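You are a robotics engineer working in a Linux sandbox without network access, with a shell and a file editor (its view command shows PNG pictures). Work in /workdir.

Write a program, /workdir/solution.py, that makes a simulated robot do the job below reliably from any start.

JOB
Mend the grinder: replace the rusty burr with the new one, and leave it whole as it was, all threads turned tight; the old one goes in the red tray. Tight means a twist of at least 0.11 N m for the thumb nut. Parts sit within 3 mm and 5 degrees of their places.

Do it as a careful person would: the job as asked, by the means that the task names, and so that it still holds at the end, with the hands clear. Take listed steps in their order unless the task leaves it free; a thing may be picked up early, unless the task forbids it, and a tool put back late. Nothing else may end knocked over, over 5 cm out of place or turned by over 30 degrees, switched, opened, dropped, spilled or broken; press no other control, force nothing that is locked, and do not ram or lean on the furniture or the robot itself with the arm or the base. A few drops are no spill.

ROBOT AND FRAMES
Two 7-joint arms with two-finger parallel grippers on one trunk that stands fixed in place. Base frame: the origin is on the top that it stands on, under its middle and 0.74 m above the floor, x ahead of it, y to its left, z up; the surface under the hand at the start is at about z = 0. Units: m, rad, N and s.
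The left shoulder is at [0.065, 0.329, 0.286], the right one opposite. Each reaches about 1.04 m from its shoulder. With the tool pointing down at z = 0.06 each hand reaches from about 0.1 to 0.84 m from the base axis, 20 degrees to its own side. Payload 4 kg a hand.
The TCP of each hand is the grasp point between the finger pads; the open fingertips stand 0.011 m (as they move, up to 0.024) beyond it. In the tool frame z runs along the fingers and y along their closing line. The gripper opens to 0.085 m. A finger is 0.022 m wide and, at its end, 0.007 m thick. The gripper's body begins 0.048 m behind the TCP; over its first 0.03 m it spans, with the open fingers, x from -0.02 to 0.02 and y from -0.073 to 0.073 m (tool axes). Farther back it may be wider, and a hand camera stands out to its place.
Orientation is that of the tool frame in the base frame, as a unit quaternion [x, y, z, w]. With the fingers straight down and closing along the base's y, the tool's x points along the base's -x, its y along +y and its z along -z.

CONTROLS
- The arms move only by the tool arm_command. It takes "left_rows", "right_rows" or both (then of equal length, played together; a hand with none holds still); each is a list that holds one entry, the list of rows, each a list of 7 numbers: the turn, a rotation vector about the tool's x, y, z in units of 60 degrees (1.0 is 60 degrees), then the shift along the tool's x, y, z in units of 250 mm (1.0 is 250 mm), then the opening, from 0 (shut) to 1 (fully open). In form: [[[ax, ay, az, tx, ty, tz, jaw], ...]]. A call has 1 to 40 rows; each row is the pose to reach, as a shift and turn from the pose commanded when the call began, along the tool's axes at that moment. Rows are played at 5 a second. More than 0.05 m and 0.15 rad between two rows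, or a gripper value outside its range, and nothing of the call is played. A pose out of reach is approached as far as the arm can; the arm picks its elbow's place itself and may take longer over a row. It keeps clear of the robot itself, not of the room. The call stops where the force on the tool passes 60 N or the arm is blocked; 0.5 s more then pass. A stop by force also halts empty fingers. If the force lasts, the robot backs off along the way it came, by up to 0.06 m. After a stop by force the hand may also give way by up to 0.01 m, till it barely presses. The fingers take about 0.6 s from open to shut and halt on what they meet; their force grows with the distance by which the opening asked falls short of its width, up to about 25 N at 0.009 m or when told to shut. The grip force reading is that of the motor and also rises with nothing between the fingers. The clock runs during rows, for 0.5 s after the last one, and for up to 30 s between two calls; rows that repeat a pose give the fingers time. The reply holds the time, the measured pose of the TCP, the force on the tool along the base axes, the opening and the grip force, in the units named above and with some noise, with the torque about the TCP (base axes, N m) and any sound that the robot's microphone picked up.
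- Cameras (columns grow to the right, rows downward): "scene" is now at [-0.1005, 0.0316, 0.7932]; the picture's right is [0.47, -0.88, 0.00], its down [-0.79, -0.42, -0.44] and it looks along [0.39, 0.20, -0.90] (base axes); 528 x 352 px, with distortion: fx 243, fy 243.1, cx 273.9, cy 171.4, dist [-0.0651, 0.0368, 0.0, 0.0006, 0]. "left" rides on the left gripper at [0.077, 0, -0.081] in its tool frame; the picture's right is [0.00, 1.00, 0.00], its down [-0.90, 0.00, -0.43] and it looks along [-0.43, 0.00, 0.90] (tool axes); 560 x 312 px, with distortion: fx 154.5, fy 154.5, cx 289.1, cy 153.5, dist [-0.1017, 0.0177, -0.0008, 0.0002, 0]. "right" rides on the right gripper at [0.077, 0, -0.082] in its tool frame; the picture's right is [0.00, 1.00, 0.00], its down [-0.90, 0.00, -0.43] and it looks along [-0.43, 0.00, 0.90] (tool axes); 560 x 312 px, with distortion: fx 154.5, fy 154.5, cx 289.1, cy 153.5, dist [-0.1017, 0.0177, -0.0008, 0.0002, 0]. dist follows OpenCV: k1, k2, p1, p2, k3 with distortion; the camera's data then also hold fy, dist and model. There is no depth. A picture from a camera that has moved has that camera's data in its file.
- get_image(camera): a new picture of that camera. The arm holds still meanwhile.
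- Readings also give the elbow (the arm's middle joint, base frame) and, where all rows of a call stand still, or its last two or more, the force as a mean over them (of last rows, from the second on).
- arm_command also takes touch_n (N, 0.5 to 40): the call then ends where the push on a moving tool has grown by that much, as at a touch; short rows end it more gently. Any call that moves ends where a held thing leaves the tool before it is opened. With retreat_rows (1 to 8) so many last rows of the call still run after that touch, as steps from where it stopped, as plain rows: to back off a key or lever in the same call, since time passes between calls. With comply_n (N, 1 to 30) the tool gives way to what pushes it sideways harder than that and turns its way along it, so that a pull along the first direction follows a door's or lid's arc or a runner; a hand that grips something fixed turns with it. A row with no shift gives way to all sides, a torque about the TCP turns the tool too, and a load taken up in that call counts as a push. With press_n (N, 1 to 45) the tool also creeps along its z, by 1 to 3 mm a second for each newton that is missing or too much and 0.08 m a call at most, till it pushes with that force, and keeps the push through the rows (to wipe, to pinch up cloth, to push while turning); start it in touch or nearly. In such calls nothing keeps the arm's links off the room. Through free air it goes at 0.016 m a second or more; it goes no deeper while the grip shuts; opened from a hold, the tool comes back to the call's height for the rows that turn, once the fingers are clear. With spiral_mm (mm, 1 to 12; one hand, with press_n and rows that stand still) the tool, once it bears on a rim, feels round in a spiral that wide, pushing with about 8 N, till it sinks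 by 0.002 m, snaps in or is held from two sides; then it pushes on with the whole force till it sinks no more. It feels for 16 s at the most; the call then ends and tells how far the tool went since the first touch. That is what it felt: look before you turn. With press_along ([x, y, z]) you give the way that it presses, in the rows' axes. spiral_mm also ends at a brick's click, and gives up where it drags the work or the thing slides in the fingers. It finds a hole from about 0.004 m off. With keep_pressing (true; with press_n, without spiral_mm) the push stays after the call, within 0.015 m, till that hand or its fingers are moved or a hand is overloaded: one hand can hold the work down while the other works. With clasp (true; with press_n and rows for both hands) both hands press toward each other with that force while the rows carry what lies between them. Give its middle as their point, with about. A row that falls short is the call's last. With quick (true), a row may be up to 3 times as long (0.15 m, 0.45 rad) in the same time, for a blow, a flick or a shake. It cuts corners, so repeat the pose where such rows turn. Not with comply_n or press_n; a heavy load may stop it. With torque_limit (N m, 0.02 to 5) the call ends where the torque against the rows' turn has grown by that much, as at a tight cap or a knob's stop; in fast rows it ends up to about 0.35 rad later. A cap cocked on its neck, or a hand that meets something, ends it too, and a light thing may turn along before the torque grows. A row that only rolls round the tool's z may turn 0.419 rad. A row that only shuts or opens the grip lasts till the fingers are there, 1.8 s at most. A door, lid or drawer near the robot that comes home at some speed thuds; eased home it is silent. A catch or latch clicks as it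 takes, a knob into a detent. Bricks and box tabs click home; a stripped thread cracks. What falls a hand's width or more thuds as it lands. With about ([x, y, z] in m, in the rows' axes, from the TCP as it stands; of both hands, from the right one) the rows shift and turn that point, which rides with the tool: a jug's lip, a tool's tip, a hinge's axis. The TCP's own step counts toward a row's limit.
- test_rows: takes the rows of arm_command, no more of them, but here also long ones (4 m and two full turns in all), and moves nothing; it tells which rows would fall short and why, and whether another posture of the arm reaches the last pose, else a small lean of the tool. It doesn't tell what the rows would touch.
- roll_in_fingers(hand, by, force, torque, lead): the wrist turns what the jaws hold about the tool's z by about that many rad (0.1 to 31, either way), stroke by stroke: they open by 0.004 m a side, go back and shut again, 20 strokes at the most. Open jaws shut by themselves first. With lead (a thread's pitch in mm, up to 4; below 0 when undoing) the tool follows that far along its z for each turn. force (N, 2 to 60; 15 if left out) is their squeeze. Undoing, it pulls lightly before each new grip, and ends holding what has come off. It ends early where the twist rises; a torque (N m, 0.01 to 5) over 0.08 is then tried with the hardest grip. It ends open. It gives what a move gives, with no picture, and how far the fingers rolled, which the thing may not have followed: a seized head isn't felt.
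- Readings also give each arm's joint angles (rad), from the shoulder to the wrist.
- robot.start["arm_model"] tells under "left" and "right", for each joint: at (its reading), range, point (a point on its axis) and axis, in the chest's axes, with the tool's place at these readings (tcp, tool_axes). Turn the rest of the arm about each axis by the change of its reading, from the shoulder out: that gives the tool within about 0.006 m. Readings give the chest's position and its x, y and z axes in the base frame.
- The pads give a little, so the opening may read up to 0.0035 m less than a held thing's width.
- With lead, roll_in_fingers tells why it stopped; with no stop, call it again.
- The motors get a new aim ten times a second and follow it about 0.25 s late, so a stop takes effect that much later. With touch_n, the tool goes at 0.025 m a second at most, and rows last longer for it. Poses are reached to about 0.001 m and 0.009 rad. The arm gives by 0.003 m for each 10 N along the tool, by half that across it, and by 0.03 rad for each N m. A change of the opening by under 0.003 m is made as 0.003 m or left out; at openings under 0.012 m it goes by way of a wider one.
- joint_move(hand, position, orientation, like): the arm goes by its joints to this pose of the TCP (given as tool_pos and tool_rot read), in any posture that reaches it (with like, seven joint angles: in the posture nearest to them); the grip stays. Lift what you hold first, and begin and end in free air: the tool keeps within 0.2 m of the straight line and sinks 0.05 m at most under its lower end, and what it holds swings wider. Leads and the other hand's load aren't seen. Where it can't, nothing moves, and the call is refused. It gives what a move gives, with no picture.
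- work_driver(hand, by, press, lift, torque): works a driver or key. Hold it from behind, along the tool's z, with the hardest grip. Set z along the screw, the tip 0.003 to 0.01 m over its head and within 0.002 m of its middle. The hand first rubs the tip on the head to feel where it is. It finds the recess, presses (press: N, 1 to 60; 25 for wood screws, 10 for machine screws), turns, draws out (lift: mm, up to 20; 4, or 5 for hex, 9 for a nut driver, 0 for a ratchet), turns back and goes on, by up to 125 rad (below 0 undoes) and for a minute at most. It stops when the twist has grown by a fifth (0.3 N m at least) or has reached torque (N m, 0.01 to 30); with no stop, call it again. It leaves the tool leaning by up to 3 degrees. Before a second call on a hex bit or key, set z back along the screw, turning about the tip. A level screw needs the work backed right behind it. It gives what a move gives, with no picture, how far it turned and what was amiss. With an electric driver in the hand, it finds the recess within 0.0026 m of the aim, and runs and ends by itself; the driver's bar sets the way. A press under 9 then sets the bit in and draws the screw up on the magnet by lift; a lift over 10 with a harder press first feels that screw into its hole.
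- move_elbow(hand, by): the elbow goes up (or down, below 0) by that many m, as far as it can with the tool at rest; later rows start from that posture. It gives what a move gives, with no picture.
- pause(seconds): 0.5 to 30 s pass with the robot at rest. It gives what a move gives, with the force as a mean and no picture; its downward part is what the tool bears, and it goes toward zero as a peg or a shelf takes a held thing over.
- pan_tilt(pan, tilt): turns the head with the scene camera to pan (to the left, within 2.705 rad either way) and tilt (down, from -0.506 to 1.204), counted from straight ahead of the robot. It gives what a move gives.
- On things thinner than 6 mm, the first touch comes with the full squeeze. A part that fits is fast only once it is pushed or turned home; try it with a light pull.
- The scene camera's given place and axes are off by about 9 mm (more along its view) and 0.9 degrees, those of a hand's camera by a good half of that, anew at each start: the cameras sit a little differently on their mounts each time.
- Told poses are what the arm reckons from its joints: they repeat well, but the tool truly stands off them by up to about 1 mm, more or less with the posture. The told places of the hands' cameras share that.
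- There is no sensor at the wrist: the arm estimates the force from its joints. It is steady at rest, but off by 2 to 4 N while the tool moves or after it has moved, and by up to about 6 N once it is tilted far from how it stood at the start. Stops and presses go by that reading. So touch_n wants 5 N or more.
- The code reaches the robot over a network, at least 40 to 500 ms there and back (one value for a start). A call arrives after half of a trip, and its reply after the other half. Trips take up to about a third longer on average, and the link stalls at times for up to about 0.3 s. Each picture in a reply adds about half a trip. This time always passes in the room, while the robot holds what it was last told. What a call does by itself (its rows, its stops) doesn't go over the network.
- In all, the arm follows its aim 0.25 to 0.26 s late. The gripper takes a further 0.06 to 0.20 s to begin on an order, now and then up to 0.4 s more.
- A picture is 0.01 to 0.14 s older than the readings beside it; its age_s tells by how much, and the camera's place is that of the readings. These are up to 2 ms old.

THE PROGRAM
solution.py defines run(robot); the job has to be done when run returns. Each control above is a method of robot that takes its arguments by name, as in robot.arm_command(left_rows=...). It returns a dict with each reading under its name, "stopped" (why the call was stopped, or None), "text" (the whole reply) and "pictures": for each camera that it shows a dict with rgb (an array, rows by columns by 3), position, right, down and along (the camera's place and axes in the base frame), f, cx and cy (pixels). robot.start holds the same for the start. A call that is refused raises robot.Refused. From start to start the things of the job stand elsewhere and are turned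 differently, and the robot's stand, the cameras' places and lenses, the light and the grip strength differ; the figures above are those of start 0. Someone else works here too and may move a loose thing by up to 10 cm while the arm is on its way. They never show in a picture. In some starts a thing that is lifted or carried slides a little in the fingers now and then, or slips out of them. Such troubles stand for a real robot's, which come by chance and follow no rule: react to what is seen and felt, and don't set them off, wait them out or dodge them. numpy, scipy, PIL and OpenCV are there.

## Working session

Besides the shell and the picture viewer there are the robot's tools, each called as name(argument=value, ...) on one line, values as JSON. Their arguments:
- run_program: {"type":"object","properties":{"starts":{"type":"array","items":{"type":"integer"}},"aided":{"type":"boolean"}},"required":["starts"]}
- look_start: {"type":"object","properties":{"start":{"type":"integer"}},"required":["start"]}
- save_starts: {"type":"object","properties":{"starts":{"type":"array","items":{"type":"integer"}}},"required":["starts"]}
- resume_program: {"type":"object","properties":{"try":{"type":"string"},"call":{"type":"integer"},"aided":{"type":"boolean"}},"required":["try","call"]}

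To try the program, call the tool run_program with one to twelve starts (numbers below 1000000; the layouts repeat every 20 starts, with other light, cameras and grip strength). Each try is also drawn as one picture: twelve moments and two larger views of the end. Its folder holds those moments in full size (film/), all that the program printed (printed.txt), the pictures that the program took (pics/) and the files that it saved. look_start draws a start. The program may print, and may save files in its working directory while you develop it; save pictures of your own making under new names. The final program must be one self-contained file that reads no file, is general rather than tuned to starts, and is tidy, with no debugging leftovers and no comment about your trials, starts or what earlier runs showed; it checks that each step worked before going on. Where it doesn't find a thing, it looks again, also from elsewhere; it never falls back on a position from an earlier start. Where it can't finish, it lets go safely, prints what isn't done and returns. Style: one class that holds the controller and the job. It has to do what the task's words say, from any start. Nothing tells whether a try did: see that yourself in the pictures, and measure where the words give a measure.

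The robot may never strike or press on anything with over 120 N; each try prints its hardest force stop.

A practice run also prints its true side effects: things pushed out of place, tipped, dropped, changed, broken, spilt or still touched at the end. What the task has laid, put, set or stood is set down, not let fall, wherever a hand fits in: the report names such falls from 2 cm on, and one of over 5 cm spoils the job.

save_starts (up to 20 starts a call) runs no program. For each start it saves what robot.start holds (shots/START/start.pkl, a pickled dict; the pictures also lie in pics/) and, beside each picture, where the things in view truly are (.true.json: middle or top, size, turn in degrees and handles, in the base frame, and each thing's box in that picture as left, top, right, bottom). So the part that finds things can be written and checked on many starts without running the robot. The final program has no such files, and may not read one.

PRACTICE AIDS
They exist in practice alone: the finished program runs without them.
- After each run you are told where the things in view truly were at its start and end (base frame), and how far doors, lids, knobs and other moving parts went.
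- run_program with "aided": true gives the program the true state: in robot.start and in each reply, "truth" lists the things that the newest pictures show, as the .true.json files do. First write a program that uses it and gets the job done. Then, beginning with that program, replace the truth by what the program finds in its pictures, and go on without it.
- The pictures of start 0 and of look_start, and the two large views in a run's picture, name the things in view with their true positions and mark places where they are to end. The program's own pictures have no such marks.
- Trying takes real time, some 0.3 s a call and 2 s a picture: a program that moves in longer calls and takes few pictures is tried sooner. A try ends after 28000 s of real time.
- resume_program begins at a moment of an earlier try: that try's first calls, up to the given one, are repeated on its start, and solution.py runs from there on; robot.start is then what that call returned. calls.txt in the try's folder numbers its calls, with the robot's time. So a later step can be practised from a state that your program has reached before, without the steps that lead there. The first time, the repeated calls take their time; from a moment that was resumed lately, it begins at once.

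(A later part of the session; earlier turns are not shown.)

```bash
cd /workdir; ls; wc -l main.py dbg.py x1.py; sed -n 1,300p main.py
```

```text
c1.py
col.py
crop.py
dbg.py
drops.pkl
e1.py
e10.py
e11.py
e2.py
e3.py
e4.py
e5.py
e6.py
e7.py
e8.py
e9.py
ed1.py
fb.py
kin.py
lib.py
log.txt
m1.py
m1.txt
m2.py
m2.txt
m3.py
main.py
main_v1.py
main_v2.py
mk.sh
mont.py
pics
pl.py
runs
s1.py
shots
solution.py
start0
t1.py
t10.py
t11.py
t2.py
t2b.py
t3.py
t4.py
t5.py
t6.py
t7.py
t8.py
t9.py
tab.py
tab.txt
vis.py
x1.py
 1427 main.py
   94 dbg.py
   36 x1.py
 1557 total
"""Mends a hand coffee grinder: takes it apart, swaps the cone burr and builds it up again.

A thing's pose is (x, y, yaw). A loose part also has z, the height of what it lies on, and a tilt
about its own x, which is None while unknown; a part on the spindle has no pose.
A stance of the hand is (x, y, z, yaw, lean): the TCP, the heading of the side that faces away
from the hand's camera, and how far the hand leans that way.
"""
import itertools
import math
from types import SimpleNamespace as Record

import cv2
import numpy as np
from scipy import ndimage, optimize
from scipy.spatial.transform import Rotation

UP = np.array([0.0, 0.0, 1.0])


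def heading(angle):
    """Level unit vectors."""
    return np.stack([np.cos(angle), np.sin(angle), np.zeros(np.shape(angle))], -1)


def wrap(angle, period=math.tau):
    return (angle + period / 2) % period - period / 2


def dot(a, b):
    return np.sum(a * b, -1)


def norm(a):
    return np.linalg.norm(a, axis=-1)


def rotation(vector):
    return Rotation.from_rotvec(vector).as_matrix()


def rise(height):
    """An upward step of a stance."""
    return np.array([0.0, 0.0, height, 0.0, 0.0])


def at_height(stance, z):
    return np.r_[stance[:2], z, stance[3:]]


def tool_axes(stance):
    yaw, lean = stance[..., 3], stance[..., 4:]
    y = heading(yaw + math.pi / 2)
    z = -np.sin(lean) * heading(yaw) - np.cos(lean) * UP
    return np.stack([np.cross(y, z), y, z], -1)


def circle(radius, z, count=24, x=0.0, gap=0.0):
    """Points with outward normals, less an opening toward +x; a negative radius faces inward."""
    normals = heading(gap + (np.arange(count) + 0.5) * (math.tau - 2 * gap) / count)
    return radius * normals + [x, 0.0, z], normals


def sides(half_width, z, along, headings):
    """Points with outward normals on straight edges that face the given headings."""
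    angles = np.repeat(headings, len(along))
    shifts = np.tile(along, len(headings))[:, None] * heading(angles + math.pi / 2)
    return half_width * heading(angles) + shifts + z * UP, heading(angles)


def corners(half_width, z, count):
    """The edges of a square near its corners."""
    along = np.linspace(0.034, 0.058, count)
    return sides(half_width, z, np.r_[-along, along], np.arange(4) * math.pi / 2)


def shank(half_width, z, count):
    """The two edges of the crank's arm."""
    points, normals = sides(half_width, z, np.linspace(-0.022, 0.022, count),
                            [math.pi / 2, -math.pi / 2])
    return points + [0.042, 0.0, 0.0], normals


def turned(*profile, x=0.0):
    """Points on a convex body of revolution, from pairs of radius and height in mm."""
    return np.concatenate([circle(radius / 1000, z / 1000, 20, x)[0] for radius, z in profile])


# Colour classes. A palette row holds log R/G, log B/G and log brightness, less the table's.
TABLE, PALE, WOOD, RED, BLUE, BRASS, BLACK, UNSEEN = range(8)
PALETTE = np.float32([
    (TABLE, 0, 0, 0), (TABLE, 0.02, -0.03, -0.7), (TABLE, 0.04, 0.02, 0.3),
    (PALE, 0.22, 0.08, 0.45), (PALE, 0.22, 0.06, -0.25), (BLACK, 0.25, 0, -1.35),
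    (WOOD, 0.58, -0.25, -0.6), (WOOD, 0.5, -0.2, -0.1), (RED, 1.05, 0, -0.6),
    (BLUE, -0.06, 0.42, -0.4), (BRASS, 0.45, -0.8, -0.1), (BRASS, 0.36, -0.5, 0.3)])
GROUND, GREY, RUST = (TABLE, BLUE, RED), (PALE, BLACK), (WOOD, RED)

# Colour channels that fall from the inside of an outline to its outside.
REDDER, YELLOWER, GREYER, BRIGHTER = np.float32(
    [(1, -1, 0), (1, 0, -1), (0.6, -1, 0.4), (0.7, 0.3, 0)])


def other_than(*kinds):
    return [kind for kind in range(UNSEEN) if kind not in kinds]


# A thing is searched by its marks (where which colours show) and measured by its outlines.
MILL_MARKS = [(circle(0.005, 0.163), [BRASS]), (circle(0.033, 0.12), GREY),
              (circle(0.058, 0.03), [WOOD]), (circle(0.14, 0.03), GROUND)]
BOX_MARKS = [(corners(0.059, 0.062, 5), [WOOD]), (corners(0.067, 0.062, 5), other_than(WOOD))]
BOX_OUTLINE = (corners(0.063, 0.062, 18), REDDER)
MILL_OUTLINES = [BOX_OUTLINE, (circle(0.0455, 0.122, 140), -YELLOWER),
                 (circle(0.0133, 0.164, 70), YELLOWER)]
TRAY_MARKS = {colour: [(circle(0.056, 0.01), [colour]), (circle(0.035, 0.005), [colour]),
                       (circle(0.098, 0.01), [TABLE])] for colour in (RED, BLUE)}
RIM_MARKS = [(corners(0.061, 0.025, 5), RUST), (corners(0.069, 0.025, 5), other_than(RED))]

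# Parts, top down. seat: height of the foot when built in. hold, ahead, aside, lean: the grip,
# from the foot's middle. The low parts are taken with a lean so that the palm clears the spindle.
# A fallen part is known by its solids (colours and convex pieces) at one of its tilts. It is taken
# at a pinch point, with the hand slanting toward its top, and stands up when tipped by its tip.
PART = dict(ahead=0.0, aside=0.0, lean=0.0, middle=0.0, play=0.003, tilts=[0], slant=0, tip=0)
BURR = dict(seat=0.062, radius=0.021, hold=0.05, opening=0.034, width=0.0179, ahead=0.006,
            lean=math.radians(30), tilts=[0, 109], pinch=[(0, 0, 0.034)], slant=10, tip=80)
CONE, STEM = turned((20.5, 0), (20.5, 2), (9, 22)), turned((9, 22), (9, 36))
ARM = np.array([(x, y, z) for x in (0.01, 0.09) for y in (-0.007, 0.007) for z in (0.005, 0.009)])
PARTS = [
    dict(name="thumb nut", seat=0.148, radius=0.014, hold=0.027, opening=0.038, width=0.0265,
         marks=[(circle(0.0105, 0.016), [BRASS]), (circle(0.004, 0.019), [BRASS, PALE]),
                (circle(0.0175, 0.014), other_than(BRASS))],
         outlines=[(circle(0.0133, 0.016, 70), YELLOWER)],
         solids=[([BRASS], turned((13.5, 5.5), (13.5, 16), (7, 19)), turned((9, 0), (9, 5)))],
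         tilts=[0, 90], pinch=[(0, 0, 0.0115)], slant=22, tip=88),
    dict(name="crank", seat=0.136, radius=0.056, hold=0.026, opening=0.04, width=0.0232,
         middle=0.0425,
         marks=[(circle(0.009, 0.012), GREY), (shank(0.003, 0.01, 8), GREY),
                (circle(0.008, 0.024, x=0.084), RUST), (shank(0.011, 0.01, 8), GROUND),
                (circle(0.016, 0.012, gap=1.0), GROUND)],
         outlines=[(circle(0.012, 0.012, 70, gap=1.0), GREYER), (shank(0.007, 0.01, 20), GREYER),
                   (circle(0.013, 0.022, 40, x=0.084), REDDER)],
         solids=[([WOOD], turned((9, 15), (13, 21), (13, 27), (8, 34), x=0.084),
                  turned((5, 9), (6, 15), x=0.084)), (GREY, turned((12, 0), (12, 12)), ARM)],
         tilts=[0, 74, -74], pinch=[(0.084, 0, 0.025)], slant=10, tip=70),
    dict(name="cover", seat=0.113, radius=0.046, hold=0.036, opening=0.04, width=0.0237,
         marks=[(circle(0.042, 0.009), GREY), (circle(0.022, 0.009), GREY),
                (circle(0.05, 0.009), other_than(*GREY))],
         outlines=[(circle(0.0455, 0.009, 140), GREYER)],
         solids=[(GREY, turned((41, 0), (45.5, 6), (45.5, 9)), turned((12, 9), (12, 23)))],
         pinch=[(0, 0, 0.022)]),
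    dict(name="hopper", seat=0.074, radius=0.046, hold=0.0615, opening=0.018, width=0.0045,
         aside=0.0432,
         marks=[(circle(0.042, 0.045), [BRASS, WOOD]), (circle(0.03, 0.03), [BRASS]),
                (circle(0.05, 0.045), other_than(BRASS))],
         outlines=[(circle(0.045, 0.045, 140), YELLOWER)],
         solids=[([BRASS, WOOD], turned((24, 9), (45, 37), (45, 45)), turned((24, 0), (24, 9)))],
         tilts=[0, 68], pinch=[(0.0432, 0, 0.048), (-0.0432, 0, 0.048)], slant=30, tip=60),
    dict(name="ring burr", seat=0.062, radius=0.026, hold=0.037, opening=0.066, width=0.0509,
         ahead=0.004, lean=math.radians(30),
         marks=[(circle(0.0225, 0.023), [PALE]), (circle(0.03, 0.023), other_than(PALE)),
                (circle(0.011, 0.023), other_than(PALE))],
         outlines=[(circle(0.0255, 0.023, 100), GREYER), (circle(-0.0195, 0.023, 80), BRIGHTER)],
         solids=[([PALE], turned((25.5, 23))), ([], turned((25.5, 0), (25.5, 23))),
                 ([], turned((19.5, 24)))],
         tilts=[0, 90], pinch=[(0, 0, 0.0115)], slant=15, tip=82),
    dict(BURR, name="rusty burr",
         marks=[(circle(0.016, 0.005), RUST), (circle(0.011, 0.015), RUST),
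                (circle(0.025, 0.005), other_than(*RUST))],
         outlines=[(circle(0.0205, 0.002, 80), REDDER)],
         solids=[([WOOD], CONE, STEM)]),
    dict(BURR, name="new burr",
         marks=[(circle(0.0072, 0.036), [PALE]), (circle(0.002, 0.036), other_than(PALE)),
                (circle(0.028, 0.004), GROUND)],
         outlines=[(circle(0.009, 0.036, 50), BRIGHTER), (circle(-0.0053, 0.036, 30), BRIGHTER)],
         solids=[([PALE], STEM), ([], CONE), ([], turned((20.5, 0))), ([], turned((5.3, 36)))])]

JAW_SPAN = 0.085
FINGERTIP = 0.0235     # how far the nearly shut fingers stand beyond the TCP
LEANS = (-0.53, 1.23)  # between these the hand and its camera stay off the table
TRAY_FLOOR, BOX_TOP, COVER_TOP = 0.004, 0.062, 0.122
OVER_MILL = 0.19       # a foot at this height clears the whole grinder
OVER_TABLE = 0.075     # and at this one all that lies on the table
OVER_LEAFLET = 0.3
SPINDLE_TOP = 0.159
PITCH = 0.001
MOST_TURNS = 12
ROLL_STEP = 0.25
TIGHT = 0.25           # N m
MAP_CELL, MAP_CORNER, MAP_SHAPE = 0.01, np.array([-0.3, -0.95]), (150, 190)
MAST = [(0.0, 0.0, 0.065, 0.12), (-0.02, 0.0, 0.035, 0.35), (-0.07, 0.0, 0.05, 1.0)]
# Balls (x, y, z, radius) that wrap the hand, in the tool frame.
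HAND_BALLS = np.array([
    (0, 0.025, 0, 0.018), (0, -0.025, 0, 0.018), (0, 0.045, -0.055, 0.03),
    (0, -0.045, -0.055, 0.03), (0.07, 0.025, -0.1, 0.035), (0.07, -0.025, -0.1, 0.035),
    (0, 0, -0.12, 0.045), (0, 0, -0.2, 0.05), (0, 0, -0.3, 0.055)])


class GrinderMender:
    """Finds the things, drives one arm and does the job. A part that is lost raises LookupError."""

    def __init__(self, robot):
        self.robot = robot
        self.reading = robot.start
        self.arms = {hand: self.read_arm(hand) for hand in ("left", "right")}
        self.mounts = {camera: np.zeros(6) for camera in ("scene", "left", "right")}
        self.parts = [Record(**{**PART, **part}, pose=None, z=part["seat"], tilt=0.0, off=0.0, turn=0.0,
                             hull=np.vstack([piece for solid in part["solids"] for piece in solid[1:]]))
                      for part in PARTS]
        self.nut, self.crank, self.cover, self.hopper, self.ring, self.rusty, self.new = self.parts
        self.hand = self.held = self.here = self.axes = self.mill = self.nut_top = None
        self.opening = JAW_SPAN
        self.views, self.trays, self.blocked, self.misses = [], {}, [], []
        self.free = self.to_leaflet = self.to_wall = None

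    # ------------------------------------------------------------------ seeing

    def develop(self, camera, picture):
        """Makes a view of a picture: its colour classes and the camera's corrected place."""
        rgb = picture["rgb"].astype(np.float32)
        soft = cv2.GaussianBlur(rgb, (0, 0), 0.7) + 3
        tone = np.log(np.dstack([soft[..., ::2] / soft[..., 1:2], soft.mean(2)]))
        green = (tone[..., :2].max(2) < -0.02) & (tone[..., :2].mean(2) < -0.12) & (tone[..., 2] > 3.6)
        if green.any():
            tone -= np.median(tone[green], 0)
        apart = (tone[:, :, None] - PALETTE[:, 1:]) * np.float32([1, 1, 0.35])
        kinds = PALETTE[dot(apart, apart).argmin(2), 0].astype(np.uint8)
        view = Record(camera=camera, picture=picture, rgb=rgb, kinds=kinds, reading=self.reading)
        self.remount(view, self.mounts[camera])
        return view

    def look(self, camera=None):
        camera = camera or self.hand
        return self.develop(camera, self.robot.get_image(camera=camera)["pictures"][camera])

    @staticmethod
    def remount(view, mount):
        """Shifts and turns a view's camera in its own axes."""
        told = np.array([view.picture[key] for key in ("right", "down", "along")], float)
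        view.eye = view.picture["position"] + mount[:3] @ told
        view.axes = rotation(mount[3:]) @ told

    @staticmethod
    def project(view, points):
        """Rows and columns at which points show."""
        lens = view.picture
        seen = (points - view.eye) @ view.axes.T
        x, y = (seen[..., k] / np.maximum(seen[..., 2], 1e-3) for k in (0, 1))
        k1, k2, p1, p2, k3 = lens["dist"]
        r2 = x * x + y * y
        scale = 1 + r2 * (k1 + r2 * (k2 + r2 * k3))
        column = lens["cx"] + lens["f"] * (x * scale + 2 * p1 * x * y + p2 * (r2 + 2 * x * x))
        row = lens["cy"] + lens["fy"] * (y * scale + p1 * (r2 + 2 * y * y) + 2 * p2 * x * y)
        return np.where(r2 < 7, [row, column], -9.0)

    def sample(self, view, image, points, outside=0.0):
        return ndimage.map_coordinates(image.astype(np.float32), self.project(view, points),
                                       order=1, cval=outside)

    @staticmethod
    def placed(shape, pose, z=0.0):
        turn = rotation(pose[2] * UP)
        return shape[0] @ turn.T + [pose[0], pose[1], z], shape[1] @ turn.T

    def share(self, view, mark, pose, z=0.0):
        """How much of a mark shows its colours."""
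        return self.sample(view, np.isin(view.kinds, mark[1]), self.placed(mark[0], pose, z)[0]).mean()

    def search(self, view, marks, near, z=0.0, span=0.15, step=0.0015, turns=(0.0,)):
        """The pose within a span at which the marks fit best, and how well (0 to 1)."""
        size = 2 * round(span / step) + 1
        layers = []
        for (points, _), kinds in marks:
            rim = int(norm(points[:, :2]).max() / step) + 1
            ticks = (np.arange(size + 2 * rim) - size // 2 - rim) * step
            grid = np.meshgrid(near[0] + ticks, near[1] + ticks, z + points[0, 2], indexing="ij")
            layer = self.sample(view, np.isin(view.kinds, kinds), np.concatenate(grid, 2))
            layers.append((points, rim, cv2.GaussianBlur(layer, (0, 0), 0.8)))
        ticks = (np.arange(size) - size // 2) * step
        nearness = 1 - 0.05 * np.hypot(*np.meshgrid(ticks, ticks)) / span
        best = (np.array(near, float), 0.0)
        for yaw in near[2] + np.asarray(turns):
            score = 1.0
            for points, rim, layer in layers:
                cells = np.rint((points @ rotation(yaw * UP).T)[:, :2] / step).astype(int) + rim
                hits = sum(layer[i:i + size, j:j + size] for i, j in cells)
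                score = score * (0.02 + hits / len(cells))
            score = score ** (1 / len(layers)) * nearness
            i, j = np.unravel_index(score.argmax(), score.shape)
            if score[i, j] > best[1]:
                best = (np.array([near[0] + ticks[i], near[1] + ticks[j], yaw]), score[i, j])
        return best

    def edges(self, view, outline, pose, z, reach):
        """Finds an outline's edge within some pixels along each of its normals."""
        points, normals = self.placed(outline[0], pose, z)
        pixel = norm(points.mean(0) - view.eye) / view.picture["f"]
        steps = np.arange(-int(3 * reach) - 6, int(3 * reach) + 7) * pixel / 3
        probes = points[:, None] + steps[:, None] * normals[:, None]
        profile = self.sample(view, view.rgb @ outline[1], probes, np.nan)
        fall = np.nan_to_num(-3 * ndimage.gaussian_filter1d(profile, 2.0, axis=1, order=1))[:, 5:-5]
        peak = fall[:, 1:-1].argmax(1) + 1
        a, b, c = (fall[np.arange(len(fall)), peak + k] for k in (-1, 0, 1))
```

```bash
cd /workdir; sed -n 300,620p main.py
```

```text
        a, b, c = (fall[np.arange(len(fall)), peak + k] for k in (-1, 0, 1))
        found = (b > a) & (b >= c) & (b > 0)
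        shift = steps[5 + peak] + found * pixel / 6 * (a - c) / np.minimum(a - 2 * b + c, -1e-6)
        weight = found * np.minimum(b / max(np.percentile(b, 60), 2), 1) ** 2
        return Record(points=points, normals=normals, shift=shift, weight=weight, pixel=pixel)

    def measure(self, view, outlines, pose, z=0.0, reaches=(3, 2, 1.5)):
        """Lays outlines on their edges: the pose, each one's growth and the share that fits."""
        pose = np.array(pose, float)
        for reach in reaches:
            slopes, shifts, weights = [], [], []
            for k, outline in enumerate(outlines):
                edge = self.edges(view, outline, pose, z, reach)
                slope = np.zeros((len(edge.points), 3 + len(outlines)))
                slope[:, :2] = edge.normals[:, :2]
                slope[:, 2] = np.cross(edge.points - [*pose[:2], 0], edge.normals)[:, 2]
                slope[:, 3 + k] = 1
                slopes.append(slope / edge.pixel)
                shifts.append(edge.shift / edge.pixel)
                weights.append(edge.weight)
            slope, shift, weight = map(np.concatenate, (slopes, shifts, weights))
            prior = np.diag([1e4, 1e4, 10] + [3e5] * len(outlines))
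            change = np.zeros(len(prior))
            for scatter in (2, 1, 0.6, 0.4, 0.4):
                trust = weight / (1 + ((shift - slope @ change) / scatter) ** 2) ** 2
                change = np.linalg.solve((slope.T * trust) @ slope + prior, slope.T @ (trust * shift))
            pose += change[:3]
        return pose, change[3:], np.mean((np.abs(shift - slope @ change) < 0.6) & (weight > 0.1))

    def solve_mount(self, views, poses):
        """Fits the hand camera's mount to views of the whole grinder; tells the misfit in pixels."""
        rays = []
        for view, pose in zip(views, poses):
            for k, outline in enumerate(MILL_OUTLINES):
                own = self.measure(view, [outline], pose)[0]
                edge = self.edges(view, outline, own, 0.0, 1.5)
                seen = edge.points + edge.shift[:, None] * edge.normals - view.eye
                rays.append((view, k, seen @ view.axes.T, np.sqrt(edge.weight) / edge.pixel))

        def misfits(x):
            terms = [x[:3] / 0.01, x[3:6] / 0.02, x[9:] / 0.0005]
            for view, k, seen, weight in rays:
                self.remount(view, x[:6])
                (points, normals), ray = MILL_OUTLINES[k][0], seen @ view.axes
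                hit = view.eye + ray * ((points[:, 2] - view.eye[2]) / ray[:, 2])[:, None]
                hit = (hit - [x[6], x[7], 0]) @ rotation(x[8] * UP)
                off = norm(hit[:, :2]) - norm(points[:, :2]) if k else dot(hit - points, normals)
                terms.append((off - x[9 + k]) * weight)
            return np.concatenate(terms)

        guess = np.r_[self.mounts[self.hand], poses[-1], np.zeros(len(MILL_OUTLINES))]
        fit = optimize.least_squares(misfits, guess, loss="soft_l1", f_scale=0.3, x_scale=0.001)
        return fit.x[:6], fit.x[6:9], np.percentile(np.abs(fit.fun), 75)

    def without_robot(self, view):
        """A view's colour classes, less the fingers and the arms."""
        kinds = view.kinds.copy()
        if view.camera != "scene":
            kinds[int(view.picture["cy"]) + 15:] = UNSEEN
        for hand, arm in self.arms.items():
            tcp, axes = self.tool_pose(hand, view.reading)
            joints = [arm.shoulder * [1, 1, 0], arm.shoulder, view.reading[f"{hand}_elbow"]]
            if hand != view.camera:
                joints += [tcp - arm.lengths[2] * axes[:, 2], tcp]
            points = np.concatenate([np.linspace(a, b, 15) for a, b in zip(joints, joints[1:])])
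            for point, (row, column) in zip(points, self.project(view, points).T):
                if row != -9:
                    size = 0.08 * view.picture["f"] / ((point - view.eye) @ view.axes[2])
                    cv2.circle(kinds, (int(column), int(row)), int(size), UNSEEN, -1)
        return kinds

    def paint_over(self, view, kinds, points):
        """Marks what a convex body hides as unseen."""
        pixels = self.project(view, points).T[:, ::-1].astype(np.int32)
        if np.all(pixels != -9):
            cv2.fillConvexPoly(kinds, cv2.convexHull(pixels), UNSEEN)

    @staticmethod
    def laid(part, rest, points):
        """Where points of a part are when it rests with some pose, z and tilt."""
        turn = rotation(rest.pose[2] * UP) @ rotation([rest.tilt, 0, 0])
        return points @ turn.T + [*rest.pose[:2], rest.z - np.min(part.hull @ turn[2])]

    def ground(self, points):
        """The height of what a loose part would rest on at some places."""
        local = ((points - [*self.mill[:2], 0]) @ rotation(self.mill[2] * UP))[..., :2]
        in_tray = np.any([norm(points[..., :2] - pose[:2]) < 0.065 for pose in self.trays.values()], 0)
        return np.select([(norm(local) < 0.046) & (self.cover.pose is None),
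                          np.abs(local).max(-1) < 0.063, in_tray], [COVER_TOP, BOX_TOP, TRAY_FLOOR])

    def blobs(self, view, part, near, span):
        """Points of the table in front of which a patch like the part's first solid shows."""
        colours, piece = part.solids[0][:2]
        ticks = np.arange(-span, span, np.ptp(piece[:, 0]) / 10)
        grid = np.concatenate(np.meshgrid(near[0] + ticks, near[1] + ticks, 0.0), 2)
        layer = self.sample(view, np.isin(view.kinds, colours), grid)
        contrast = cv2.GaussianBlur(layer, (0, 0), 3.5) - cv2.GaussianBlur(layer, (0, 0), 8)
        peaks = (contrast == ndimage.maximum_filter(contrast, 7)) & (contrast > 0.06)
        rank = contrast[peaks] * (norm(grid[peaks][:, :2] - near[:2]) - 2 * span)
        return grid[peaks][np.argsort(rank)[:6]]

    def compare(self, view, part, centre, z, tilt, yaw, slack):
        """Draws a part with its first solid on the line of sight to a point, and slides it
        by some pixels to where edges and colours fit best. Gives that rest with its score."""
        rest = Record(pose=np.array([0.0, 0.0, yaw]), z=z, tilt=tilt, score=0.0)
        own = self.laid(part, rest, part.solids[0][1].mean(0))
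        rest.centre = view.eye + (centre - view.eye) * (own[2] - view.eye[2]) / (centre[2] - view.eye[2])
        rest.pose[:2] = (rest.centre - own)[:2]
        pieces = [(label, self.laid(part, rest, piece))
                  for label, solid in enumerate(part.solids, 1) for piece in solid[1:]]
        pieces.sort(key=lambda piece: -norm(piece[1].mean(0) - view.eye))
        outlines = [self.project(view, points).T[:, ::-1] for _, points in pieces]
        corner = np.vstack(outlines).min(0).astype(int) - 4
        size = np.vstack(outlines).max(0).astype(int) + 6 - corner
        if corner.min() < -12 or size.max() > 200:
            return rest
        drawing = np.zeros(3 * size[::-1], np.uint8)
        for (label, _), pixels in zip(pieces, outlines):
            cv2.fillConvexPoly(drawing, cv2.convexHull(np.int32(3 * (pixels - corner) + 1.5)), label)
        masks = [cv2.resize(np.float32(drawing == label + 1), size.tolist(), interpolation=cv2.INTER_AREA)
                 for label in range(len(part.solids))]

        def overlap(image, weights):
            window = cv2.getRectSubPix(image, (size + 2 * slack).tolist(), (corner + (size - 1) / 2).tolist())
            return cv2.matchTemplate(window, np.float32(weights / np.abs(weights).sum()), cv2.TM_CCORR)

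        grain = sum(self.slope(mask) ** 2 for mask in masks)
        edges = sum(overlap(image, weights) * np.abs(weights).sum()
                    for image, weights in zip(view.grain, (grain.real, grain.imag))) / np.abs(grain).sum()
        whole, shares = cv2.dilate(sum(masks), np.ones((2, 2))), []
        for (colours, *_), mask in zip(part.solids, masks):
            if colours:
                layer = np.float32(np.isin(view.kinds, colours))
                rim = np.maximum(cv2.dilate(mask, np.ones((5, 5))) - whole, 1e-3)
                shares.append(overlap(layer, mask ** 2 + 1e-3) - 0.5 * overlap(layer, rim))
        scores = np.sqrt(np.maximum(edges, 0) * np.exp(np.log(np.maximum(shares, 0.01)).mean(0)))
        best = np.unravel_index(scores.argmax(), scores.shape)
        nearby = self.project(view, rest.centre + 0.001 * np.eye(3, k=-1))
        step = 0.001 * np.linalg.lstsq(nearby[:, 1:] - nearby[:, :1], np.subtract(best, slack), rcond=None)[0]
        rest.pose[:2] += step
        rest.centre[:2] += step
        rest.score = scores[best]
        return rest

    @staticmethod
    def slope(image):
        """An image's gradient, as complex numbers."""
        soft = cv2.GaussianBlur(image, (0, 0), 0.6)
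        return (cv2.Sobel(soft, -1, 1, 0) + 1j * cv2.Sobel(soft, -1, 0, 1)) / 8

    def best_rest(self, view, part, seed, z, tilt):
        """Turns a part on a line of sight until it fits best."""
        slack = int(2 + 0.2 * np.ptp(part.solids[0][1][:, 0]) * view.picture["f"] / norm(seed - view.eye))
        yaws = np.arange(0, 360, 12) if tilt or part is self.crank else [0]
        rest = max((self.compare(view, part, seed, z, tilt, yaw, slack) for yaw in np.radians(yaws)),
                   key=lambda rest: rest.score)
        yaws = rest.pose[2] + np.radians(np.arange(-9, 10, 3) if len(yaws) > 1 else [0])
        return max((self.compare(view, part, rest.centre, z, tilt, yaw, 3) for yaw in yaws),
                   key=lambda rest: rest.score)

    def identify(self, view, part, near, span):
        """The ways in which a part may lie near a place, the likeliest first."""
        view.kinds = self.without_robot(view)
        for other in self.parts:
            if other is not part and other.pose is not None and other.tilt is not None:
                self.paint_over(view, view.kinds, self.laid(other, other, other.hull))
        slopes = self.slope(np.log(view.rgb + 15))
        grain = np.mean(slopes ** 2, 2) / (np.mean(np.abs(slopes) ** 2, 2) + 0.03 ** 2)
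        view.grain = np.float32([grain.real, grain.imag])
        rests = []
        for seed in self.blobs(view, part, near, span):
            for z in (0.0, TRAY_FLOOR, BOX_TOP, COVER_TOP):
                point = seed + (view.eye - seed) * (z + 0.015) / view.eye[2]
                if z in self.ground(point + circle(part.middle, 0)[0]):
                    rests += [self.best_rest(view, part, seed, z, tilt) for tilt in np.radians(part.tilts)]
        for rest in rests:
            bare = rest.z == TRAY_FLOOR or self.on_map(self.free, rest.centre[None])[0] > 0
            rest.score *= (1.0 if bare else 0.8) * (0.93 if rest.tilt else 1.0)
            if part is self.nut and not rest.tilt:
                middle, face = (self.sample(view, view.rgb[..., 1], self.placed(
                    circle(radius, 0.019), rest.pose, rest.z)[0]) for radius in (0.0015, 0.0065))
                rest.tilt = math.pi if middle.mean() < 0.72 * np.median(face) else 0.0
        return sorted(rests, key=lambda rest: -rest.score)

    def draw_map(self):
        """Distances from each cell of the table to what isn't bare top, the leaflet and the walls."""
        cells = np.stack(np.indices(MAP_SHAPE), -1) * MAP_CELL + MAP_CORNER
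        points = np.dstack([cells, np.zeros(MAP_SHAPE)])
        bare, ground, pale = np.zeros((3, *MAP_SHAPE), bool)
        for view in self.views:
            kinds = self.without_robot(view)
            for layer, wanted in ((bare, [TABLE]), (ground, [TABLE, BLUE]), (pale, [PALE])):
                seen = self.sample(view, np.isin(kinds, wanted), points) > 0.6
                layer |= ndimage.binary_opening(seen, np.ones((3, 3)))
        patches = ndimage.label(ground)[0]
        table = np.argwhere(patches == np.bincount(patches[ground]).argmax())
        hull = cv2.convexHull(table[:, ::-1].astype(np.int32))
        inside = cv2.fillConvexPoly(np.zeros(MAP_SHAPE, np.uint8), hull, 1) > 0
        solid = ndimage.binary_opening(pale & ~ground, np.ones((5, 5)))
        leaflet = ndimage.binary_opening(solid & inside, np.ones((5, 5)))
        self.free, self.to_leaflet, self.to_wall = (
            MAP_CELL * ndimage.distance_transform_edt(np.pad(layer[1:-1, 1:-1], 1))
            for layer in (bare & inside, ~leaflet, ~(solid & ~inside)))

    @staticmethod
    def on_map(layer, points):
        cells = np.moveaxis((points[..., :2] - MAP_CORNER) / MAP_CELL, -1, 0)
        return ndimage.map_coordinates(layer, cells, order=1)

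    # ---------------------------------------------------------------- planning

    def read_arm(self, hand):
        model = self.reading["arm_model"][hand]
        chest = np.array(self.reading["chest axes"])
        points = np.array([*model["point"], model["tcp"]]) @ chest + self.reading["chest position"]
        axes = np.array(model["axis"]) @ chest
        return Record(at=model["at"], limits=np.array(model["range"]).T, points=points,
                      axes=axes / norm(axes)[:, None], tool=(np.array(model["tool_axes"]) @ chest).T,
                      shoulder=points[1], side=np.sign(axes[0, 2]),
                      lengths=norm(np.diff(points[1::2], axis=0)))

    @staticmethod
    def chain(arm, angles):
        """The joints' points (the TCP last), their axes and the tool's axes at these angles."""
        points, axes, tool = arm.points.copy(), arm.axes.copy(), arm.tool
        for k, turn in reversed(list(enumerate(rotation(axes * (angles - arm.at)[:, None])))):
            points[k + 1:] = points[k] + (points[k + 1:] - points[k]) @ turn.T
            axes[k + 1:], tool = axes[k + 1:] @ turn.T, turn @ tool
        return points, axes, tool

    def posture(self, stance):
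        """Joint angles, elbow and wrist at a stance, with the elbow straight up."""
        arm, axes = self.arms[self.hand], tool_axes(stance)
        upper, fore, hand = arm.lengths
        wrist = stance[..., :3] - hand * axes[..., 2]
        span = wrist - arm.shoulder
        swing = np.arctan2(span[..., 1], span[..., 0])
        bend = np.arccos(np.clip((dot(span, span) - upper ** 2 - fore ** 2) / (2 * upper * fore), -1, 1))
        tilt = (np.arctan2(norm(span[..., :2]), span[..., 2])
                - np.arctan2(fore * np.sin(bend), upper + fore * np.cos(bend)))
        upper_way, fore_way = (np.sin(a)[..., None] * heading(swing) + np.cos(a)[..., None] * UP
                               for a in (tilt, tilt + bend))
        hinge, wrist_hinge = heading(swing + math.pi / 2), np.cross(fore_way, axes[..., 2])
        twist = np.arctan2(dot(np.cross(wrist_hinge, hinge), fore_way), dot(hinge, wrist_hinge))
        roll = np.arctan2(dot(np.cross(wrist_hinge, axes[..., 1]), axes[..., 2]),
                          -dot(wrist_hinge, axes[..., 1]))
        angles = [arm.side * swing, tilt, 0 * tilt, bend, arm.side * twist,
                  np.arccos(np.clip(dot(fore_way, axes[..., 2]), -1, 1)), arm.side * roll]
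        return np.stack(angles, -1), arm.shoulder + upper * upper_way, wrist

    def poised(self, path, sway=0.9):
        """How many stances of a path the arm will pass with its elbow up and off the walls.

        Along rows the arm moves its joints as little as it can, which lets the elbow wander.
        """
        arm, angles = self.arms[self.hand], self.joints
        upright, elbows, _ = self.posture(path)
        room = np.minimum(self.on_map(self.to_wall, elbows) - 0.015,
                          min(self.on_map(self.to_wall, self.chain(arm, angles)[0][3:4])[0] - 0.002, 0.13))
        for k, stance in enumerate(path):
            for _ in range(2):
                points, axes, tool = self.chain(arm, angles)
                slopes = np.hstack([np.cross(axes, points[7] - points[:7]), axes]).T
                turn = Rotation.from_matrix(tool_axes(stance) @ tool.T).as_rotvec()
                angles = angles + np.linalg.pinv(slopes, 1e-3) @ np.r_[stance[:3] - points[7], turn]
            if (np.abs(angles - upright[k])[[0, 2]].max() > sway
                    or np.any(np.clip(angles, *arm.limits + [[0.04], [-0.04]]) != angles)
                    or self.on_map(self.to_wall, points[3:4])[0] < room[k]):
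                return k
        return len(path)

    @staticmethod
    def middle(part):
        return part.pose[:2] + part.middle * heading(part.pose[2])[:2]

    def posts(self, part=None, place=(math.inf, math.inf)):
        """Upright cylinders (x, y, radius, height) round what stands about, less a part
        and the grinder or the tray that is at a place."""
        posts = MAST + [(*arm.shoulder[:2], 0.065, 0.4) for arm in self.arms.values()] + self.blocked
        posts += [(*pose[:2], 0.085, 0.03) for pose in self.trays.values()
                  if norm(pose[:2] - place[:2]) > 0.06]
        posts += [(*self.middle(other), other.radius, other.z + 0.045) for other in self.parts
                  if other.pose is not None and not (part and other.name == part.name)]
        if norm(self.mill[:2] - place[:2]) < 0.012:
            return posts
        mill = [(0, 0, 0.066, BOX_TOP), (0, 0, 0.015, 0.167)]
        mill += [(x, y, 0.026, BOX_TOP) for x in (-0.044, 0.044) for y in (-0.044, 0.044)]
        if self.hopper.pose is None:
            mill += [(0, 0, 0.046, COVER_TOP)]
        if self.crank.pose is None:
            mill += [(0.05, 0, 0.018, 0.148), (0.084, 0, 0.016, 0.17)]
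        turn = rotation(self.mill[2] * UP)[:2, :2]
        return posts + [(*(self.mill[:2] + turn @ post[:2]), *post[2:]) for post in mill]

    def crowding(self, stance, posts):
        """Grows from zero as the hand or the forearm comes near something."""
        _, elbow, wrist = self.posture(stance)
        balls = stance[..., None, :3] + HAND_BALLS[:, :3] @ np.swapaxes(tool_axes(stance), -1, -2)
        balls = np.concatenate([balls, np.stack([elbow, (elbow + wrist) / 2], -2)], -2)
        z = balls[..., 2]
        gaps = [self.on_map(self.to_wall, balls),
                np.hypot(self.on_map(self.to_leaflet, balls) + 0.2 * z, np.maximum(z - 0.27, 0))]
        for x, y, radius, top in posts:
            beside, over = norm(balls[..., :2] - (x, y)) - radius, z - top
            gaps.append(np.hypot(np.maximum(beside, 0), np.maximum(over, 0))
                        + np.minimum(np.maximum(beside, over), 0))
        gaps = np.min(gaps, 0) - np.r_[HAND_BALLS[:, 3], 0.05, 0.05]
        return np.sum(np.maximum(1 - gaps / 0.04, 0) ** 2 + np.minimum(gaps / 0.015, 0) ** 2, -1)

    def strain(self, stance):
        """Grows from zero as the arm comes near a limit."""
        angles, _, wrist = self.posture(stance)
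        span = wrist - self.arms[self.hand].shoulder
        excess = [(norm(span) - 0.69) / 0.015, (0.29 - norm(span)) / 0.015,
                  (0.16 - norm(span[..., :2])) / 0.04, (np.abs(angles[..., 4]) - 1.5) / 0.5,
                  (angles[..., 5] - 1.7) / 0.15, (0.45 - angles[..., 5]) / 0.2,
                  (np.abs(angles[..., 6]) - 2.4) / 0.4]
        return np.sum(np.maximum(excess, 0) ** 2, 0)

    def burden(self, stance, posts):
        return self.strain(stance) + self.crowding(stance, posts)
```

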